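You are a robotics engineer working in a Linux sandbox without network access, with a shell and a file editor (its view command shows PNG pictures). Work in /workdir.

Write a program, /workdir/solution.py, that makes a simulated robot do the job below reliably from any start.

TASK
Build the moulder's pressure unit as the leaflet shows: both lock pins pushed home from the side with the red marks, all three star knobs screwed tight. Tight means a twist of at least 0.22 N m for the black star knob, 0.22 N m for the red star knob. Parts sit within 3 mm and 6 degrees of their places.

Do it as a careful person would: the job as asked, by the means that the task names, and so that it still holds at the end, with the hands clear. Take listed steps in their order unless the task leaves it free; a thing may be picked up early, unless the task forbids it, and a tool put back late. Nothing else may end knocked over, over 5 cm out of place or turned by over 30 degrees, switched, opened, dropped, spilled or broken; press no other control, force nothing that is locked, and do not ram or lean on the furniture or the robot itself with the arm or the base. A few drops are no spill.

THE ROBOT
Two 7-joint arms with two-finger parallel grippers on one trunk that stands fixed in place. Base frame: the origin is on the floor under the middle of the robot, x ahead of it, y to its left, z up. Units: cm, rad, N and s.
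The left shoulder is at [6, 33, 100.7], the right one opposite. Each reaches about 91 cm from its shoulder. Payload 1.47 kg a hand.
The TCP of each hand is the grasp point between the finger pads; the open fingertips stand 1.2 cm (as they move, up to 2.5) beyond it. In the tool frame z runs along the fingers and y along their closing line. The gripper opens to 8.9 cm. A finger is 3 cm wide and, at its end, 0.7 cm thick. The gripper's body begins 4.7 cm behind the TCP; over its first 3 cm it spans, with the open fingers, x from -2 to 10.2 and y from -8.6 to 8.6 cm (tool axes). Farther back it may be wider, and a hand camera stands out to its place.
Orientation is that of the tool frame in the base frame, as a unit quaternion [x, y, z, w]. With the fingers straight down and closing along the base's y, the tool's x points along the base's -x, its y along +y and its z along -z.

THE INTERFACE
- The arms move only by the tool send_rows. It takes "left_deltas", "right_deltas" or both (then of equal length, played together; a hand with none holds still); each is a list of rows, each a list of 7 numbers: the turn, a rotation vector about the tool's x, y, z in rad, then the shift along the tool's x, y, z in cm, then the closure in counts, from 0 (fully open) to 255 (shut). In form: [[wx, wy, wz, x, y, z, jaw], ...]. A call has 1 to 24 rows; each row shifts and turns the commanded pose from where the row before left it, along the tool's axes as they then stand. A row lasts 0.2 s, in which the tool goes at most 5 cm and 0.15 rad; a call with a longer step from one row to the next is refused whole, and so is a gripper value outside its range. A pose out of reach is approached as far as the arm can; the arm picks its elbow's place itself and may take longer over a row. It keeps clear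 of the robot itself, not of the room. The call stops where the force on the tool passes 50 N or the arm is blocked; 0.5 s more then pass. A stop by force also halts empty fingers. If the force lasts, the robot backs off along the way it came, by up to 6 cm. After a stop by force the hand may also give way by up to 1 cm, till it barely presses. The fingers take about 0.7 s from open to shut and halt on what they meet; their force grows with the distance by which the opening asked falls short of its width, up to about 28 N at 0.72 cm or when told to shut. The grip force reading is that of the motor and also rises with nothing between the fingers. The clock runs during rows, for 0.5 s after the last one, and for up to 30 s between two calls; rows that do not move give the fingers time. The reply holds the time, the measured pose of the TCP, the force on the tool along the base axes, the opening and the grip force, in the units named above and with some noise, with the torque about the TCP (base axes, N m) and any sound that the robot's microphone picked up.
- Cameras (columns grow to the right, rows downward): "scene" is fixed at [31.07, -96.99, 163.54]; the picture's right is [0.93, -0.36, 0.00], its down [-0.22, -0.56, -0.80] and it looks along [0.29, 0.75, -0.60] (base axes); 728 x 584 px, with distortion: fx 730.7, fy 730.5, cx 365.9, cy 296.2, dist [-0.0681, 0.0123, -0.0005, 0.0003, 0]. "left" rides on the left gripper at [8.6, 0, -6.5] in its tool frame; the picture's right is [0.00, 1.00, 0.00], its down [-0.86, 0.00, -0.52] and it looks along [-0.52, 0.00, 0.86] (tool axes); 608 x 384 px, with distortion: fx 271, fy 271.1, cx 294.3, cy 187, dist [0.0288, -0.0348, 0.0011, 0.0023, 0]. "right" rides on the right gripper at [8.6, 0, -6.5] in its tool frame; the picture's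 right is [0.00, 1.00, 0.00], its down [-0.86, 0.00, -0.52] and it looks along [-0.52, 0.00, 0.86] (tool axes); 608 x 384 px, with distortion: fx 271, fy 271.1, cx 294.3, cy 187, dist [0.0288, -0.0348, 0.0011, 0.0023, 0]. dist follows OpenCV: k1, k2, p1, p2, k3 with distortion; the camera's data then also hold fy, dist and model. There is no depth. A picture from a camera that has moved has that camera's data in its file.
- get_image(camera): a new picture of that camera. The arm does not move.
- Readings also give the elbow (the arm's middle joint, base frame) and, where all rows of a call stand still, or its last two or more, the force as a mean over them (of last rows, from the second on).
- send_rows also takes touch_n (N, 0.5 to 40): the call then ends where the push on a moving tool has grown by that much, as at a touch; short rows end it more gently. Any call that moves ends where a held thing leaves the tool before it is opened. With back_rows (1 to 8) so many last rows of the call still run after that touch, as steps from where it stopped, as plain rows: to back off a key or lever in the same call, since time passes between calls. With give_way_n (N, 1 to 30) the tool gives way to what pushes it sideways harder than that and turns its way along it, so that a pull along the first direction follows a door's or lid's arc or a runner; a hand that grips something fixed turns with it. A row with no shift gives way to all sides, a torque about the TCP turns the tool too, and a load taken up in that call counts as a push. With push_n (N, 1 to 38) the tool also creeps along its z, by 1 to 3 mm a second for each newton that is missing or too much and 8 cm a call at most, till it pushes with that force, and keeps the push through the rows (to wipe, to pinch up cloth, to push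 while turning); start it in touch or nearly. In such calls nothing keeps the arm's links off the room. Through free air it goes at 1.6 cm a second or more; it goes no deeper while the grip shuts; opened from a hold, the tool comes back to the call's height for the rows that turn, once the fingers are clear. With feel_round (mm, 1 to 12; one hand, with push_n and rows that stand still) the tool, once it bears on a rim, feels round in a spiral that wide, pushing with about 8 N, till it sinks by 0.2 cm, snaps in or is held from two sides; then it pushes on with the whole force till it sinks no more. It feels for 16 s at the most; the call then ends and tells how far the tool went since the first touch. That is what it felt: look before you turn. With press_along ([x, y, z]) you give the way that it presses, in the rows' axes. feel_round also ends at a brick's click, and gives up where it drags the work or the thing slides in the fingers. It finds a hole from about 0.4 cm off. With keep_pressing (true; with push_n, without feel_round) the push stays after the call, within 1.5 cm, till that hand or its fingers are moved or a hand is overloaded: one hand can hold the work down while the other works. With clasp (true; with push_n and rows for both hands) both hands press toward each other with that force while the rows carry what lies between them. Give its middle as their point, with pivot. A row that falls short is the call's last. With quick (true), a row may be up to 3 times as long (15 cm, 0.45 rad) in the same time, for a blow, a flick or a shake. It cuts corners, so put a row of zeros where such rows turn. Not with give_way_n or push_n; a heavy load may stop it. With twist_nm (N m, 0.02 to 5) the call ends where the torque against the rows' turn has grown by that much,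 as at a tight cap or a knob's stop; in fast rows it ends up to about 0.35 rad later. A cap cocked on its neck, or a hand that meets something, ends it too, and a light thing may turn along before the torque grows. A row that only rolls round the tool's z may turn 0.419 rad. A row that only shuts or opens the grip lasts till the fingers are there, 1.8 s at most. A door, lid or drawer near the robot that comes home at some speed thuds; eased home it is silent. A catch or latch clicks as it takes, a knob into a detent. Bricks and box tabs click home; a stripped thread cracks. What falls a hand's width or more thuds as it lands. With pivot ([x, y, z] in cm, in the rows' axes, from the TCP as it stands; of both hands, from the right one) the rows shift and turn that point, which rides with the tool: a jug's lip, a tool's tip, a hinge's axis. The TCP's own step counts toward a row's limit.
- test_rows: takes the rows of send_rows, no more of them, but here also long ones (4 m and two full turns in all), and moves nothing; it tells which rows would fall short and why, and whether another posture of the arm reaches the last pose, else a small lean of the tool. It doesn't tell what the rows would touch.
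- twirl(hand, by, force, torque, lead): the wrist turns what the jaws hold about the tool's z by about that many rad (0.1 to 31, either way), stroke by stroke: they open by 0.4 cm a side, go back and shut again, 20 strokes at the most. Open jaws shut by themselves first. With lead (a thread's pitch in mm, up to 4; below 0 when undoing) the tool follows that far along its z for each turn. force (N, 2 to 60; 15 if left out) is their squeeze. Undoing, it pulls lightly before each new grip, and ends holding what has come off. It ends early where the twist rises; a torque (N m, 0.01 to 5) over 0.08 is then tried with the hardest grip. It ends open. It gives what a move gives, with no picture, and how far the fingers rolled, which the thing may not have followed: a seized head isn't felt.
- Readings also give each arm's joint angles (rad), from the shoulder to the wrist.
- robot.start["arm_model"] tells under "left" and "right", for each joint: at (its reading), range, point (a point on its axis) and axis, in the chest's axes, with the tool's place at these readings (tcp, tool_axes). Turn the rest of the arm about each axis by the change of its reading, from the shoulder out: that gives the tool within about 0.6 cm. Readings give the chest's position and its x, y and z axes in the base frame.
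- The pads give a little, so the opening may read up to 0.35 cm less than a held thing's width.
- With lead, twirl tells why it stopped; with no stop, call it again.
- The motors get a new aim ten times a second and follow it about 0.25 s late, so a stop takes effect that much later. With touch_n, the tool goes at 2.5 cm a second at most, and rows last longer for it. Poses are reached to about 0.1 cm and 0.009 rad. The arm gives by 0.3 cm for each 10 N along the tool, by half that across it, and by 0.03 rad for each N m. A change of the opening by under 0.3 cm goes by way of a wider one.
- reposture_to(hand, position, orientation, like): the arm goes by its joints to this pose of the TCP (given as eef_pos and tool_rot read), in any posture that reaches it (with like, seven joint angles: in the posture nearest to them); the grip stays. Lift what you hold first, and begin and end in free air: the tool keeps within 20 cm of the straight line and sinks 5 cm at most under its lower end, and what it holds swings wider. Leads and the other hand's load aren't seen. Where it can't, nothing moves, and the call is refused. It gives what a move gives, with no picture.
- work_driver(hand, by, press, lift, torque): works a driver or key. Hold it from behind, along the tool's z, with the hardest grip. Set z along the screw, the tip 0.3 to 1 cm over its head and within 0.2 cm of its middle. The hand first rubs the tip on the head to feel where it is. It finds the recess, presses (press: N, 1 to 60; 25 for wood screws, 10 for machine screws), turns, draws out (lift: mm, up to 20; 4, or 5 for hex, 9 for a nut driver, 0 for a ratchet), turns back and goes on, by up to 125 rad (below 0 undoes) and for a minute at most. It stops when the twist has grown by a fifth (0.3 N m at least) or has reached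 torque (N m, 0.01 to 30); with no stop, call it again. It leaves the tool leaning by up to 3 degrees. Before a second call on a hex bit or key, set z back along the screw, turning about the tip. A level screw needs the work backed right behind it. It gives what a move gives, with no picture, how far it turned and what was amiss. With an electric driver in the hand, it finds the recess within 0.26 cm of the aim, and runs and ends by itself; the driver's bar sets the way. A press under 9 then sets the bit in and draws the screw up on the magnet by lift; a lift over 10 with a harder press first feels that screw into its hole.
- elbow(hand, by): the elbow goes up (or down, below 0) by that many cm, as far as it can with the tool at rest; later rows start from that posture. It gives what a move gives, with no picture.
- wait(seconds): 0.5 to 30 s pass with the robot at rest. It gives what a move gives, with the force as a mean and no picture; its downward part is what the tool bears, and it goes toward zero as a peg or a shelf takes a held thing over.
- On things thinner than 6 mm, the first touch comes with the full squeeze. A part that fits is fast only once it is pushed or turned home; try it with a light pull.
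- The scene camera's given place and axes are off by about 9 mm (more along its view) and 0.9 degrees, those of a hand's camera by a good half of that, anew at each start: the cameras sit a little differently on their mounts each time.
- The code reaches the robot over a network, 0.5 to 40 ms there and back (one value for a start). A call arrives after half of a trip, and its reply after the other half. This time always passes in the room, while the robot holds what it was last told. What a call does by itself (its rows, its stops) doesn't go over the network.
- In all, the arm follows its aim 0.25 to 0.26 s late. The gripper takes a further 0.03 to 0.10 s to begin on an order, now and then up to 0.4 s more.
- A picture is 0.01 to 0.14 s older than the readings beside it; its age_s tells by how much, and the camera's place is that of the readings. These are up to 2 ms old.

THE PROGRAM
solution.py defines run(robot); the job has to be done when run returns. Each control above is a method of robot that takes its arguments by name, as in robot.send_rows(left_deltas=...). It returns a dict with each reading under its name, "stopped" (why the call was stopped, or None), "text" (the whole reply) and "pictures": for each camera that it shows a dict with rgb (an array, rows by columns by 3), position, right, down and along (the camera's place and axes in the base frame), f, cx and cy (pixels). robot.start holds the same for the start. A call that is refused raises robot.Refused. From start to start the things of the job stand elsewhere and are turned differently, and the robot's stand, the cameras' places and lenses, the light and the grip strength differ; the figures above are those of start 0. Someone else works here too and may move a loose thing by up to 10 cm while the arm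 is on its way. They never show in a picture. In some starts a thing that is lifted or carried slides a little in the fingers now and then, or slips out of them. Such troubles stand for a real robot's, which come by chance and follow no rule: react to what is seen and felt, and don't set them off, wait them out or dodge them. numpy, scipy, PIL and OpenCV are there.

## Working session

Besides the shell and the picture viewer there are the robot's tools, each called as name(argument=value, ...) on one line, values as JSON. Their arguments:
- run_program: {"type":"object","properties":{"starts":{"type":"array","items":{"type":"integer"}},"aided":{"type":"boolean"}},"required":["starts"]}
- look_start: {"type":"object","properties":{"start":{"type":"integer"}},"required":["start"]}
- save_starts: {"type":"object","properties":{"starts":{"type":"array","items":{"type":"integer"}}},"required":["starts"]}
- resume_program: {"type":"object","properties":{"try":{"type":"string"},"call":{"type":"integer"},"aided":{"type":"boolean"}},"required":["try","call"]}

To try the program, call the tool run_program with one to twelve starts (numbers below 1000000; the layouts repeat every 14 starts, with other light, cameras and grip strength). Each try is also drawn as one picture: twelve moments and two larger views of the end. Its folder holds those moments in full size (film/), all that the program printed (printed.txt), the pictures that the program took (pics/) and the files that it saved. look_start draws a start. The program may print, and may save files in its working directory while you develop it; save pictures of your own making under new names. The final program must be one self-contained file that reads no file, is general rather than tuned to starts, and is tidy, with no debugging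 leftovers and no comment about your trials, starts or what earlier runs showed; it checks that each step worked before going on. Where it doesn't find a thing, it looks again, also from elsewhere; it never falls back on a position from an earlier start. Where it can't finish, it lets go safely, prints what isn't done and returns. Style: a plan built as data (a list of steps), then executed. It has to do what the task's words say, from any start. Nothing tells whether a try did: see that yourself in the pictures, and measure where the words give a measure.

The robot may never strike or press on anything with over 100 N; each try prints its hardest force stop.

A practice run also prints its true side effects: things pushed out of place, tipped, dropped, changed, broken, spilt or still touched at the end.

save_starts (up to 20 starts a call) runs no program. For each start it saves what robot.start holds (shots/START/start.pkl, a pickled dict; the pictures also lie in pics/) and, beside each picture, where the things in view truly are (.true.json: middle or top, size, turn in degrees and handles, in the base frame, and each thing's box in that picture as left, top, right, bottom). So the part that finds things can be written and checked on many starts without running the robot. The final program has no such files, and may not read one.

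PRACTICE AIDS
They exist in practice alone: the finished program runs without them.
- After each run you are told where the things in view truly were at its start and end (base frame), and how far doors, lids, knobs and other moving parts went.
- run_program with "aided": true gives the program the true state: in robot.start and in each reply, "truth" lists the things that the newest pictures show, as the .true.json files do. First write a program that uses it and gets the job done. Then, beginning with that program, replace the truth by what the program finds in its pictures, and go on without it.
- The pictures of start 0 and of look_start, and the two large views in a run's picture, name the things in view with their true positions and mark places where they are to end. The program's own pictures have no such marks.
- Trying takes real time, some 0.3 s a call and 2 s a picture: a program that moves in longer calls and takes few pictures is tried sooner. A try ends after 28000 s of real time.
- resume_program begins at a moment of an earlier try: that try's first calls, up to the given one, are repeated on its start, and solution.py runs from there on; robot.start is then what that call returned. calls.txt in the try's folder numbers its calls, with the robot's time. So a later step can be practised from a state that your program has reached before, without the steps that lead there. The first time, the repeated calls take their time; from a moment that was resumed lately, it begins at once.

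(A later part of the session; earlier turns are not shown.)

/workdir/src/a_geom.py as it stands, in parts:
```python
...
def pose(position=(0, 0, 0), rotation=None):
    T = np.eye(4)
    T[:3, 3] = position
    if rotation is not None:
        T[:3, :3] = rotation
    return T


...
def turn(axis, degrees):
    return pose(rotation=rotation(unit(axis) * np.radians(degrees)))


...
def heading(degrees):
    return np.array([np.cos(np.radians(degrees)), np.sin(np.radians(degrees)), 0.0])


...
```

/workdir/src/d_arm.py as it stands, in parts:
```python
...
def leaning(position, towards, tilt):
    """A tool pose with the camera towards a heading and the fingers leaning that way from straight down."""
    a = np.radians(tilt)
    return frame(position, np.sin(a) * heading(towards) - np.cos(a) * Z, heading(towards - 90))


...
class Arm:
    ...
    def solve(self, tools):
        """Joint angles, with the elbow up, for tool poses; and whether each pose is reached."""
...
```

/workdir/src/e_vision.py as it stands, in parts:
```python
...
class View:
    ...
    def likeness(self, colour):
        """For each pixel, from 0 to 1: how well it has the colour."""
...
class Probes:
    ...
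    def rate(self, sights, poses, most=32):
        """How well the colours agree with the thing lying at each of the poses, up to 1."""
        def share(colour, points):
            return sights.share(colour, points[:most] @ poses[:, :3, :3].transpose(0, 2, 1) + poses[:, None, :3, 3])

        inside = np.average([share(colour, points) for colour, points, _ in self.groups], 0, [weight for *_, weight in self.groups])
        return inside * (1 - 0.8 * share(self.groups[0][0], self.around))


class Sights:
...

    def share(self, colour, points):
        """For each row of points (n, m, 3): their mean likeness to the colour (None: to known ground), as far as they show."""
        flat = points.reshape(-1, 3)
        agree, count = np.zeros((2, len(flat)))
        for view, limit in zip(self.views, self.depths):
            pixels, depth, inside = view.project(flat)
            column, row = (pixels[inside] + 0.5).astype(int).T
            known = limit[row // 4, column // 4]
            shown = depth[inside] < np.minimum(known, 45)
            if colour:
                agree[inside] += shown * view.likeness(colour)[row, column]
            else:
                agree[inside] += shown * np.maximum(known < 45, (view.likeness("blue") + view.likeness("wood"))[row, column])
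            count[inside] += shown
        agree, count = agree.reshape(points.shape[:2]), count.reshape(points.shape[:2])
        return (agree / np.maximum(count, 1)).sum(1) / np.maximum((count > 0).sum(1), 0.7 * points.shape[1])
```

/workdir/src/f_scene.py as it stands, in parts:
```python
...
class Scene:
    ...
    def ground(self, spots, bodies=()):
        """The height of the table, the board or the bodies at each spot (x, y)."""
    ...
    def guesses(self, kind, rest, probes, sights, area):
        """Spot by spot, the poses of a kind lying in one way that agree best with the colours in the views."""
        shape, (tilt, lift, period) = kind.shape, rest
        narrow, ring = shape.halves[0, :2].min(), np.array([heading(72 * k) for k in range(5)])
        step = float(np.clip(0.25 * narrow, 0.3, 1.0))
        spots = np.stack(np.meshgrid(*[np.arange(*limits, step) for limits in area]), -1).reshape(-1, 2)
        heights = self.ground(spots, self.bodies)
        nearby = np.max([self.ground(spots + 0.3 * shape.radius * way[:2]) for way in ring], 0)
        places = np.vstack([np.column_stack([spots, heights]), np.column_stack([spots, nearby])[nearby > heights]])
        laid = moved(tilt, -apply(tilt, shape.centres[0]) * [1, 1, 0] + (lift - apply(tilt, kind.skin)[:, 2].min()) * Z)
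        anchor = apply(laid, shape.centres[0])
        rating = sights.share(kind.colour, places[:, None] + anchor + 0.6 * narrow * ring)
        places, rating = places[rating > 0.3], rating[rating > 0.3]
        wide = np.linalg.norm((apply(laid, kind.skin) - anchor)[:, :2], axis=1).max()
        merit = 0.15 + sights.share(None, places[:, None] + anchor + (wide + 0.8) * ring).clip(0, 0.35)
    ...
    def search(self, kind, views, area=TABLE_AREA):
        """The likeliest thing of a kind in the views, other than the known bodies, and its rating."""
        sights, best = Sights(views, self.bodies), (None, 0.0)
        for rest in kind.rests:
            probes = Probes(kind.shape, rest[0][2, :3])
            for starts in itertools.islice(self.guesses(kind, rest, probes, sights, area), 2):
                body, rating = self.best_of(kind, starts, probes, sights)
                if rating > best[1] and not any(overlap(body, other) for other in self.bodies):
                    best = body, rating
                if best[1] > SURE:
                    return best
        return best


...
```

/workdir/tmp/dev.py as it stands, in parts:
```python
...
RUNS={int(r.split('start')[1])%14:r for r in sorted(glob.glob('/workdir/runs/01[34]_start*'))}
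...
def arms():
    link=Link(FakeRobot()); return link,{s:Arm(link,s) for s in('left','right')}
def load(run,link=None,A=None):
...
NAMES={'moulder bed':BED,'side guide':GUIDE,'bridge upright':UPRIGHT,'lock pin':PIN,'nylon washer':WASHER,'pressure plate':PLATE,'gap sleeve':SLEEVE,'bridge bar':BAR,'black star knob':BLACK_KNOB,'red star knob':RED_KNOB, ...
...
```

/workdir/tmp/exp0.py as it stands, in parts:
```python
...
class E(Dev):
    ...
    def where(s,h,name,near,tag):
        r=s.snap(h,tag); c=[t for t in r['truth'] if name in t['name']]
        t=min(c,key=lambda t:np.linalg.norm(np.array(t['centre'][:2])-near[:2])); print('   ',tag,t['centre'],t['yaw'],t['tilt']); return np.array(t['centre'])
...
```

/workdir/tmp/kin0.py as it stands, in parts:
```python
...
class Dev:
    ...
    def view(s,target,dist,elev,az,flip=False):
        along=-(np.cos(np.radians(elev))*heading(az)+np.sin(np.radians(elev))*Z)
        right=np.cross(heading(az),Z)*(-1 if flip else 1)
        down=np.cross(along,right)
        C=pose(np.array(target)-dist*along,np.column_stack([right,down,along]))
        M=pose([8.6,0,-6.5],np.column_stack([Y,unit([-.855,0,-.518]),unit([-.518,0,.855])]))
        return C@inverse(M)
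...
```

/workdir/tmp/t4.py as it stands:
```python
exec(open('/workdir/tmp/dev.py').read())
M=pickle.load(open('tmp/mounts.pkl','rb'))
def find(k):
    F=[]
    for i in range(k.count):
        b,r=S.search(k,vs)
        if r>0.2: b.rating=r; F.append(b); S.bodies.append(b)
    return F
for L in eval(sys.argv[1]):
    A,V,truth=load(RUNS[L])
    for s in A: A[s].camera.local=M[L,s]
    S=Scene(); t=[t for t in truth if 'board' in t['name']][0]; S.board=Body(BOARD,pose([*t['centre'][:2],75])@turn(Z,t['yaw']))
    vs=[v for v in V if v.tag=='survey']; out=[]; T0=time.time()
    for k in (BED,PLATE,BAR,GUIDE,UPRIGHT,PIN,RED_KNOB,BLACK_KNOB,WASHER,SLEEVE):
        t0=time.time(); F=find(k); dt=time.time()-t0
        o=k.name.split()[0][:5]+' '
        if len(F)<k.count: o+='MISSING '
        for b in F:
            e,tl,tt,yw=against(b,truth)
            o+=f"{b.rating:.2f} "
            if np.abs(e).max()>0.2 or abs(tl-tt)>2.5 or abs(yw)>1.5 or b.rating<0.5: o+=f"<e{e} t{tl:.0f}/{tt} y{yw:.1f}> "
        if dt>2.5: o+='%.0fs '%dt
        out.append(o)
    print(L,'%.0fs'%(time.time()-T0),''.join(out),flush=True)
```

```bash
cd /workdir; python3 - <<'E'
s=open('/workdir/src/e_vision.py').read()
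s=s.replace("def share(self, colour, points):\n        \"\"\"For each row of points (n, m, 3): their mean likeness to the colour (None: to known ground), as far as they show.\"\"\"",
"def share(self, colour, points, on_known=0.5):\n        \"\"\"For each row of points (n, m, 3): their mean likeness to the colour (None: to known ground), as far as\n        they show. The colour counts less where a known body may be its cause.\"\"\"")
s=s.replace("agree[inside] += shown * view.likeness(colour)[row, column]","agree[inside] += shown * view.likeness(colour)[row, column] * np.where(known < 45, on_known, 1)")
s=s.replace('''        def share(colour, points):
            return sights.share(colour, points[:most] @ poses[:, :3, :3].transpose(0, 2, 1) + poses[:, None, :3, 3])
''','''        def share(colour, points, **options):
            return sights.share(colour, points[:most] @ poses[:, :3, :3].transpose(0, 2, 1) + poses[:, None, :3, 3], **options)
''').replace("self.around))","self.around, on_known=1))")
open('/workdir/src/e_vision.py','w').write(s)
s=open('/workdir/src/f_scene.py').read()
s=s.replace("heights = self.ground(spots, self.bodies)","heights = self.ground(spots, [body for body in self.bodies if body.kind in (BED, PLATE)])")
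s=s.replace("area), 2):","area), 3):")
open('/workdir/src/f_scene.py','w').write(s)
E
export OMP_NUM_THREADS=1 OPENBLAS_NUM_THREADS=1; python3 tmp/t4.py 'range(0,7)' > tmp/o1 & python3 tmp/t4.py 'range(7,14)' > tmp/o2; wait; cat tmp/o1 tmp/o2; python3 -m cProfile -s tottime tmp/t4.py '[1]' | head -25
```

```text
0 29s bed 0.88 press 0.73 bridg 0.83 side 0.84 0.81 3s uprig 0.70 0.28 <e[-13.92  40.82  -4.9 ] t90/0 y-6.5> 11s lock 0.70 0.72 red 0.74 <e[ 0.21 -0.01  0.13] t0/0 y0.0> black 0.71 0.71 3s washe 0.81 0.79 gap 0.68 
1 32s bed 0.88 press 0.79 bridg 0.84 side 0.86 0.74 3s uprig 0.68 0.40 <e[ 0.05 -0.05  0.06] t0/0 y57.7> 11s lock 0.73 0.72 3s red 0.71 black 0.73 0.75 4s washe 0.68 0.72 3s gap 0.65 
2 46s bed 0.90 3s press 0.74 bridg 0.85 side 0.83 0.75 4s uprig 0.67 0.68 5s lock 0.71 0.75 3s red 0.76 black 0.81 0.53 24s washe 0.79 0.78 gap 0.79 
3 16s bed 0.85 press 0.78 bridg 0.88 side 0.79 0.80 uprig 0.72 0.67 3s lock 0.71 0.71 red 0.77 black 0.79 0.77 washe 0.82 0.82 gap 0.72 
4 20s bed 0.89 press 0.85 bridg 0.81 side 0.76 0.81 uprig 0.64 0.35 <e[-7.46 38.23 -0.95] t0/0 y-90.0> 7s lock 0.66 0.71 red 0.63 black 0.71 0.70 washe 0.78 0.79 gap 0.73 
5 23s bed 0.82 press 0.84 bridg 0.74 side 0.76 0.84 uprig 0.56 0.52 <e[-13.05  39.38  -4.9 ] t90/0 y-44.9> 7s lock 0.68 0.52 3s red 0.70 black 0.75 0.64 washe 0.70 0.64 gap 0.62 
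6 20s bed 0.91 press 0.74 bridg 0.82 side 0.72 0.70 uprig 0.58 0.62 3s lock 0.68 0.69 red 0.65 <e[0.25 0.11 0.01] t1/0 y0.0> black 0.74 0.57 6s washe 0.77 0.73 gap 0.67 
7 28s bed 0.86 press 0.78 bridg 0.72 side 0.79 0.83 3s uprig 0.56 0.55 9s lock 0.67 0.71 red 0.67 black 0.59 0.57 4s washe 0.78 0.74 gap 0.69 
8 34s bed 0.87 press 0.78 bridg 0.87 side 0.79 0.81 3s uprig 0.60 0.31 <e[-7.02 37.28  0.15] t7/0 y-38.7> 10s lock 0.66 0.68 3s red 0.64 3s black 0.75 0.68 4s washe 0.81 0.82 3s gap 0.67 
9 31s bed 0.92 3s press 0.79 bridg 0.85 side 0.73 0.84 3s uprig 0.62 0.28 <e[-14.07  42.13  -4.91] t90/0 y-35.6> 11s lock 0.69 0.71 3s red 0.73 black 0.71 0.67 3s washe 0.77 0.80 3s gap 0.72 
10 23s bed 0.85 3s press 0.77 bridg 0.87 side 0.87 0.83 3s uprig 0.71 <e[-0.    0.11  0.09] t1/0 y-1.6> 0.60 4s lock 0.75 0.72 red 0.57 <e[ 0.06  0.14 -0.3 ] t54/52 y0.0> 4s black 0.76 0.76 washe 0.64 0.70 gap 0.61 
11 16s bed 0.82 press 0.76 bridg 0.78 side 0.79 0.72 uprig 0.63 0.57 3s lock 0.71 0.71 red 0.70 black 0.70 0.70 3s washe 0.75 0.76 gap 0.72 
12 17s bed 0.86 press 0.82 bridg 0.80 side 0.90 0.83 uprig 0.61 0.59 3s lock 0.66 0.72 red 0.68 black 0.69 0.66 3s washe 0.82 0.80 gap 0.58 
13 16s bed 0.89 press 0.73 bridg 0.88 side 0.76 0.80 uprig 0.65 0.60 3s lock 0.69 0.70 red 0.72 black 0.79 0.74 washe 0.75 0.78 gap 0.71 
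1 21s bed 0.88 press 0.79 bridg 0.84 side 0.86 0.74 uprig 0.68 0.40 <e[ 0.05 -0.05  0.06] t0/0 y57.7> 7s lock 0.73 0.72 red 0.71 black 0.73 0.75 washe 0.68 0.72 gap 0.65 
         1713818 function calls (1693640 primitive calls) in 22.974 seconds

   Ordered by: internal time

   ncalls  tottime  percall  cumtime  percall filename:lineno(function)
      526    4.932    0.009    9.420    0.018 e_vision.py:258(share)
    29644    4.177    0.000    4.177    0.000 {method 'reduce' of 'numpy.ufunc' objects}
     5373    3.661    0.001    3.987    0.001 e_vision.py:81(project)
     3174    1.869    0.001    5.505    0.002 b_shape.py:93(entry)
     2918    0.809    0.000    0.809    0.000 {remap}
      123    0.535    0.004    0.726    0.006 e_vision.py:152(best_jump)
    20371    0.512    0.000    0.526    0.000 a_geom.py:51(apply)
      492    0.503    0.001    5.591    0.011 e_vision.py:245(share)
    10736    0.276    0.000    0.537    0.000 e_vision.py:49(passing)
       40    0.274    0.007   10.780    0.269 f_scene.py:38(guesses)
    11415    0.256    0.000    0.574    0.000 a_geom.py:43(inverse)
     1173    0.250    0.000    6.357    0.005 e_vision.py:100(meet)
      981    0.228    0.000    0.672    0.001 b_shape.py:77(edges_from)
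    10204    0.188    0.000    0.188    0.000 {method 'astype' of 'numpy.ndarray' objects}
     6317    0.165    0.000    0.180    0.000 _shape_base_impl.py:628(column_stack)
      225    0.165    0.001    0.966    0.004 f_scene.py:15(ground)
      981    0.158    0.000    2.792    0.003 e_vision.py:118(edges)
      967    0.139    0.000    0.780    0.001 e_vision.py:131(contrast)
     9444    0.131    0.000    0.379    0.000 _linalg.py:2623(norm)
```

```bash
cd /workdir
cat > tmp/t9.py <<'E'
exec(open('/workdir/tmp/dev.py').read())
from collections import Counter
for L,run in sorted(RUNS.items()):
    P=pickle.load(open(run+'/pics.pkl','rb')); seen={}
    for i,p in enumerate(P):
        for t in p['truth']: seen.setdefault(t['name'],{}).setdefault(tuple(np.round(np.array(t['centre'][:2])/0.7)),(i,t['centre']))
    print(L,{n:list(v.values()) for n,v in seen.items() if n in NAMES and len(v)>NAMES[n].count},[ (n,list(v.values())[0][1]) for n,v in seen.items() if n not in NAMES])
link,A=arms(); a=A['right']; print(a.points,a.axes,a.home,a.low,a.high)
rng=np.random.default_rng(0); T=[]
for i in range(3000):
    b=rng.uniform(-20,60); p=a.shoulder*[1,1,0]+rng.uniform(55,92)*heading(b)+rng.uniform(75,95)*Z
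    T.append(pose(p)@turn(heading(b-90+rng.normal()*50),rng.uniform(-25,65))@leaning([0,0,0],b+rng.uniform(-150,150),0))
T=np.array(T); t0=time.time(); q,ok=a.solve(T); print(time.time()-t0,ok.mean())
for Lw in (18,22,24,26,28,30):
    d=np.linalg.norm(T[:,:3,3]-Lw*T[:,:3,2]-a.shoulder,axis=1); print(Lw,np.percentile(d[ok],[97,100]),np.percentile(d[~ok],[0,1,3,10]))
E
python3 tmp/t9.py; cat runs/011_start1/printed.txt | cut -c1-200 | sed -n '1,12p;$p'; ls runs/011_start1; tail -32 runs/012_start1/printed.txt | cut -c1-220
```

```text
0 {} [('pressure unit leaflet', [100.7, 6.9, 87.3])]
1 {} []
2 {} []
3 {} []
4 {} []
5 {} []
6 {} [('pressure unit leaflet', [101.3, 10.4, 87.3])]
7 {} []
8 {} [('pressure unit leaflet', [97.9, 12.7, 87.3])]
9 {} []
10 {} []
11 {} []
12 {} []
13 {} [('pressure unit leaflet', [99.2, -1.5, 87.3])]
[[  6.01 -32.99 100.71]
 [  6.01 -32.99 100.71]
 [  3.68 -47.95 125.8 ]
 [  7.98 -45.55 127.63]
 [ 36.16 -24.72 129.9 ]
 [ 36.16 -24.72 129.9 ]
 [ 41.87 -19.7  120.21]] [[ 0.    0.    1.  ]
 [-0.99  0.15  0.  ]
 [-0.08 -0.51  0.86]
 [-0.57  0.73  0.38]
 [ 0.74  0.65 -0.14]
 [-0.66  0.75 -0.  ]
 [ 0.   -0.   -1.  ]] [[ -1.     0.     0.    41.88]
 [  0.     1.    -0.   -19.71]
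 [ -0.    -0.    -1.   105.23]
 [  0.     0.     0.     1.  ]] [-2.93 -1.9  -2.93  0.55 -2.93 -1.54 -2.93] [2.93 1.94 2.93 3.04 2.93 2.99 2.93]
0.6818664073944092 0.5513333333333333
18 [72.58 74.75] [40.78 51.36 69.14 73.43]
22 [71.53 72.77] [37.42 50.39 70.63 73.19]
24 [71.31 72.29] [35.8  49.85 69.45 72.88]
26 [71.36 72.43] [34.21 49.27 67.95 72.65]
28 [71.65 72.89] [32.66 48.75 66.36 72.3 ]
30 [71.98 73.81] [31.17 48.12 65.06 71.77]
[0.426, 0.716, 0.01, 1.227, -0.007, 1.199, -0.087]
[1] t371.6 feel 17.2s: tip [65.42 -5.56 87.15] F [0.08, 1.08, 4.61] M [-0.06, -0.01, 0.0] open 4.19 21.7  {'the right tool went since the first touch': [-0.06, 0.05, -0.01]}
     moved [-0.08  0.05  0.03] turned [-0.33 -0.09 -0.58] | None
    pushed [65.4, -5.6, 87.4] 120.0 0
[2] t372.9 open dq7 -0.00 q7 -0.07 real 3.6: tip [65.41 -5.57 87.28] F [0.09, -0.03, 0.26] M [-0.02, 0.02, -0.03] open 5.24 0.0  
    released [65.5, -5.5, 87.4] 120.0 0
[3] t374.9 back dq7 -2.63 q7 -2.70 real 1.9: tip [65.34 -5.57 86.88] F [0.1, -0.4, 0.2] M [0.0, 0.05, 0.02] open 5.24 0.0  
[3] t375.8 shut dq7 -0.00 q7 -2.71 real 3.8: tip [65.34 -5.57 86.73] F [0.31, -0.32, 0.14] M [0.0, 0.02, 0.01] open 4.19 4.6  
[3] t379.3 turn dq7 4.87 q7 2.17 real 19.1: tip [65.39 -5.59 86.57] F [0.6, -1.3, 3.1] M [0.01, -0.04, -0.03] open 4.19 4.4  
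    turned [65.4, -5.5, 87.3] -178.0 1
[4] t382.9 back dq7 -4.86 q7 -2.69 real 4.5: tip [65.41 -5.53 86.64] F [0.2, -0.2, -0.2] M [-0.03, 0.01, 0.02] open 5.26 0.1  
[4] t383.8 shut dq7 0.00 q7 -2.69 real 2.8: tip [65.4  -5.53 86.4 ] F [0.08, 0.35, 0.34] M [-0.03, -0.02, 0.02] open 4.18 3.9  
real 307.9673490524292
calls.txt
film
film.png
pics
pics.pkl
printed.txt
solution.py
    released [65.5, -5.5, 87.4] 121.0 0
[5] t358.5 tilted: tip [65.61 -5.45 87.23] F [0.0, 0.5, -0.2] M [-0.02, 0.01, 0.01] open 6.22 0.1  
[5] t428.0 twirl 69.5s real 125: tip [65.37 -5.78 87.01] F [-0.03, 0.47, 0.06] M [0.02, 0.0, 0.04] open 6.18 0.1  {'fingers rolled': 10.647, 'strokes': 10}
[0.527, 0.552, -0.12, 1.564, 0.077, 0.853, 1.178]
    twirled [65.6, -5.5, 87.1] 102.0 0
[6] t497.8 twirl 69.8s real 127: tip [65.23 -5.79 87.14] F [0.0, 0.44, 0.14] M [-0.01, 0.0, 0.01] open 6.4 0.0  {'fingers rolled': 12.549, 'strokes': 9}
[0.499, 0.55, -0.082, 1.56, 0.045, 0.864, 1.185]
    twirled [65.6, -5.5, 86.9] 18.0 0
[7] t565.2 twirl 67.4s real 121: tip [65.29 -5.57 87.85] F [0.24, 0.09, 0.11] M [0.01, 0.0, 0.0] open 6.45 0.0 the twist at the wrist rose to the torque asked for {'fingers rolled': 9.617, 'strokes': 10}
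[0.4, 0.553, 0.047, 1.529, -0.049, 0.897, 0.565]
    twirled [65.5, -5.5, 86.6] 97.0 0
[8] t566.8 hard dq7 0.00 q7 0.56 real 3.7: tip [65.32 -5.51 87.47] F [0.44, 1.14, 0.0] M [0.0, -0.01, -0.01] open 4.11 21.5  
[8] t567.9 tighten dq7 0.03 q7 0.60 real 3.5: tip [65.34 -5.52 87.48] F [-1.6, 1.4, -0.5] M [0.03, 0.0, 0.39] open 4.19 21.8  
[8] t569.1 tighten dq7 0.04 q7 0.64 real 3.2: tip [65.35 -5.51 87.49] F [-2.0, 1.3, 0.0] M [-0.18, 0.07, 0.4] open 4.19 21.8  
[8] t570.2 tighten dq7 0.04 q7 0.68 real 2.9: tip [65.39 -5.52 87.5 ] F [-1.8, 0.5, 0.2] M [-0.14, 0.03, 0.43] open 4.2 22.3  
[8] t571.3 tighten dq7 0.06 q7 0.74 real 2.7: tip [65.35 -5.51 87.5 ] F [-0.2, 0.9, -0.2] M [0.01, 0.0, 0.41] open 4.2 21.9  
[8] t572.4 tighten dq7 0.05 q7 0.79 real 3.2: tip [65.35 -5.52 87.5 ] F [0.4, 3.3, -0.1] M [-0.03, -0.05, 0.32] open 4.22 22.0  
[8] t573.6 tighten dq7 0.04 q7 0.83 real 3.2: tip [65.37 -5.5  87.51] F [-0.1, 0.8, -0.2] M [-0.08, 0.0, 0.33] open 4.22 21.4  
[8] t574.7 tighten dq7 0.05 q7 0.88 real 2.6: tip [65.43 -5.51 87.52] F [-0.4, 0.7, -0.7] M [0.01, 0.0, 0.28] open 4.22 22.0  
[8] t575.8 tighten dq7 0.05 q7 0.93 real 3.4: tip [65.42 -5.52 87.54] F [0.6, -0.1, 2.2] M [0.05, -0.02, 0.29] open 4.22 21.3  
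[8] t577.0 tighten dq7 0.05 q7 0.98 real 3.7: tip [65.38 -5.49 87.51] F [0.5, 0.5, 2.9] M [-0.12, 0.03, 0.08] open 4.18 22.1  
[8] t578.1 tighten dq7 0.05 q7 1.02 real 5.1: tip [65.4  -5.45 87.48] F [-0.7, -0.2, 3.4] M [-0.11, 0.04, 0.06] open 4.17 22.1  
[8] t579.2 tighten dq7 0.04 q7 1.07 real 3.9: tip [65.39 -5.45 87.48] F [-0.1, 1.6, 1.1] M [-0.06, 0.03, 0.05] open 4.17 22.5  
[8] t580.3 tighten dq7 0.04 q7 1.10 real 2.9: tip [65.38 -5.47 87.5 ] F [-1.0, 2.4, 1.7] M [-0.02, 0.0, 0.43] open 4.17 21.7  
    tight [65.5, -5.6, 86.6] 92.0 0
real 430.36863899230957
```

```bash
cd /workdir && ls -la . src tmp && wc -l src/*
```

```text
.:
total 40
drwxr-xr-x  8 agent agent 4096 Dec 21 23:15 .
drwxr-xr-x 22 root  root  4096 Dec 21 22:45 ..
drwxr-xr-x  2 agent agent 4096 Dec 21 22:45 pics
drwxr-xr-x 27 agent agent 4096 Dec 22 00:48 runs
drwxr-xr-x 16 agent agent 4096 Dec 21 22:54 shots
-rw-r--r--  1 agent agent 2143 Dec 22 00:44 solution.py
drwxr-xr-x  2 agent agent 4096 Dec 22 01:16 src
drwxr-xr-x  3 agent agent 4096 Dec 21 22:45 start0
drwxr-xr-x  2 agent agent 4096 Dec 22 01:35 tmp

src:
total 60
drwxr-xr-x 2 agent agent  4096 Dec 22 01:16 .
drwxr-xr-x 8 agent agent  4096 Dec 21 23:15 ..
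-rw-r--r-- 1 agent agent  2324 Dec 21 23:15 a_geom.py
-rw-r--r-- 1 agent agent  6664 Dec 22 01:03 b_shape.py
-rw-r--r-- 1 agent agent  5033 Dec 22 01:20 c_parts.py
-rw-r--r-- 1 agent agent  8067 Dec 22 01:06 d_arm.py
-rw-r--r-- 1 agent agent 15097 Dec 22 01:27 e_vision.py
-rw-r--r-- 1 agent agent  6135 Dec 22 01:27 f_scene.py

tmp:
total 22176
drwxr-xr-x 2 agent agent     4096 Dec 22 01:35 .
drwxr-xr-x 8 agent agent     4096 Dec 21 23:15 ..
-rw-r--r-- 1 agent agent  1545618 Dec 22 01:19 a.png
-rw-r--r-- 1 agent agent  1927118 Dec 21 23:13 b.png
-rw-r--r-- 1 agent agent     5257 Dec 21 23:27 ba.py
-rw-r--r-- 1 agent agent     4184 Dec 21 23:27 ba1.pkl
-rw-r--r-- 1 agent agent     1131 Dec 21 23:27 ba1.py
-rw-r--r-- 1 agent agent     4882 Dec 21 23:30 ba2.pkl
-rw-r--r-- 1 agent agent      831 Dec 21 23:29 ba2.py
-rw-r--r-- 1 agent agent      816 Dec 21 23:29 ba3.py
-rw-r--r-- 1 agent agent     9239 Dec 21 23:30 ba4.pkl
-rw-r--r-- 1 agent agent      930 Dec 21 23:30 ba4.py
-rw-r--r-- 1 agent agent      873 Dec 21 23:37 ba5.py
-rw-r--r-- 1 agent agent 11360124 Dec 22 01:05 colours.pkl
-rw-r--r-- 1 agent agent      527 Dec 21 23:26 crop.py
-rw-r--r-- 1 agent agent     2195 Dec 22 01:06 dev.py
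-rw-r--r-- 1 agent agent     2504 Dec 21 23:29 dims.py
-rw-r--r-- 1 agent agent     7029 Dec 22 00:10 exp0.py
-rw-r--r-- 1 agent agent     1066 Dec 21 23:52 grip.py
-rw-r--r-- 1 agent agent     4334 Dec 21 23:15 kin0.py
-rw-r--r-- 1 agent agent  2218271 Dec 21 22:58 m0.png
-rw-r--r-- 1 agent agent  1093538 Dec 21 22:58 m12.png
-rw-r--r-- 1 agent agent  2167507 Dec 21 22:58 m4.png
-rw-r--r-- 1 agent agent  2207389 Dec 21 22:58 m8.png
-rw-r--r-- 1 agent agent     1515 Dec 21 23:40 meas.py
-rw-r--r-- 1 agent agent      921 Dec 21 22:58 mont.py
-rw-r--r-- 1 agent agent     4781 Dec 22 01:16 mounts.pkl
-rw-r--r-- 1 agent agent     4781 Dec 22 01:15 mounts_old.pkl
-rw-r--r-- 1 agent agent     1207 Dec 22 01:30 o1
-rw-r--r-- 1 agent agent     1159 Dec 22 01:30 o2
-rw-r--r-- 1 agent agent     1066 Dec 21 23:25 ortho.py
-rw-r--r-- 1 agent agent      436 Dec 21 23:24 sheet.py
-rw-r--r-- 1 agent agent     1254 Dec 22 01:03 t1.py
-rw-r--r-- 1 agent agent     2461 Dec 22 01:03 t2.py
-rw-r--r-- 1 agent agent      838 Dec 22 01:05 t3.py
-rw-r--r-- 1 agent agent     1076 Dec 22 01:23 t4.py
-rw-r--r-- 1 agent agent     1029 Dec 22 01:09 t5.py
-rw-r--r-- 1 agent agent     1093 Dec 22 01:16 t6.py
-rw-r--r-- 1 agent agent     1881 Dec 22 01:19 t7.py
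-rw-r--r-- 1 agent agent      871 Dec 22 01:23 t8.py
-rw-r--r-- 1 agent agent     1093 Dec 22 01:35 t9.py
  100 src/a_geom.py
  135 src/b_shape.py
  118 src/c_parts.py
  175 src/d_arm.py
  274 src/e_vision.py
  103 src/f_scene.py
  905 total
```

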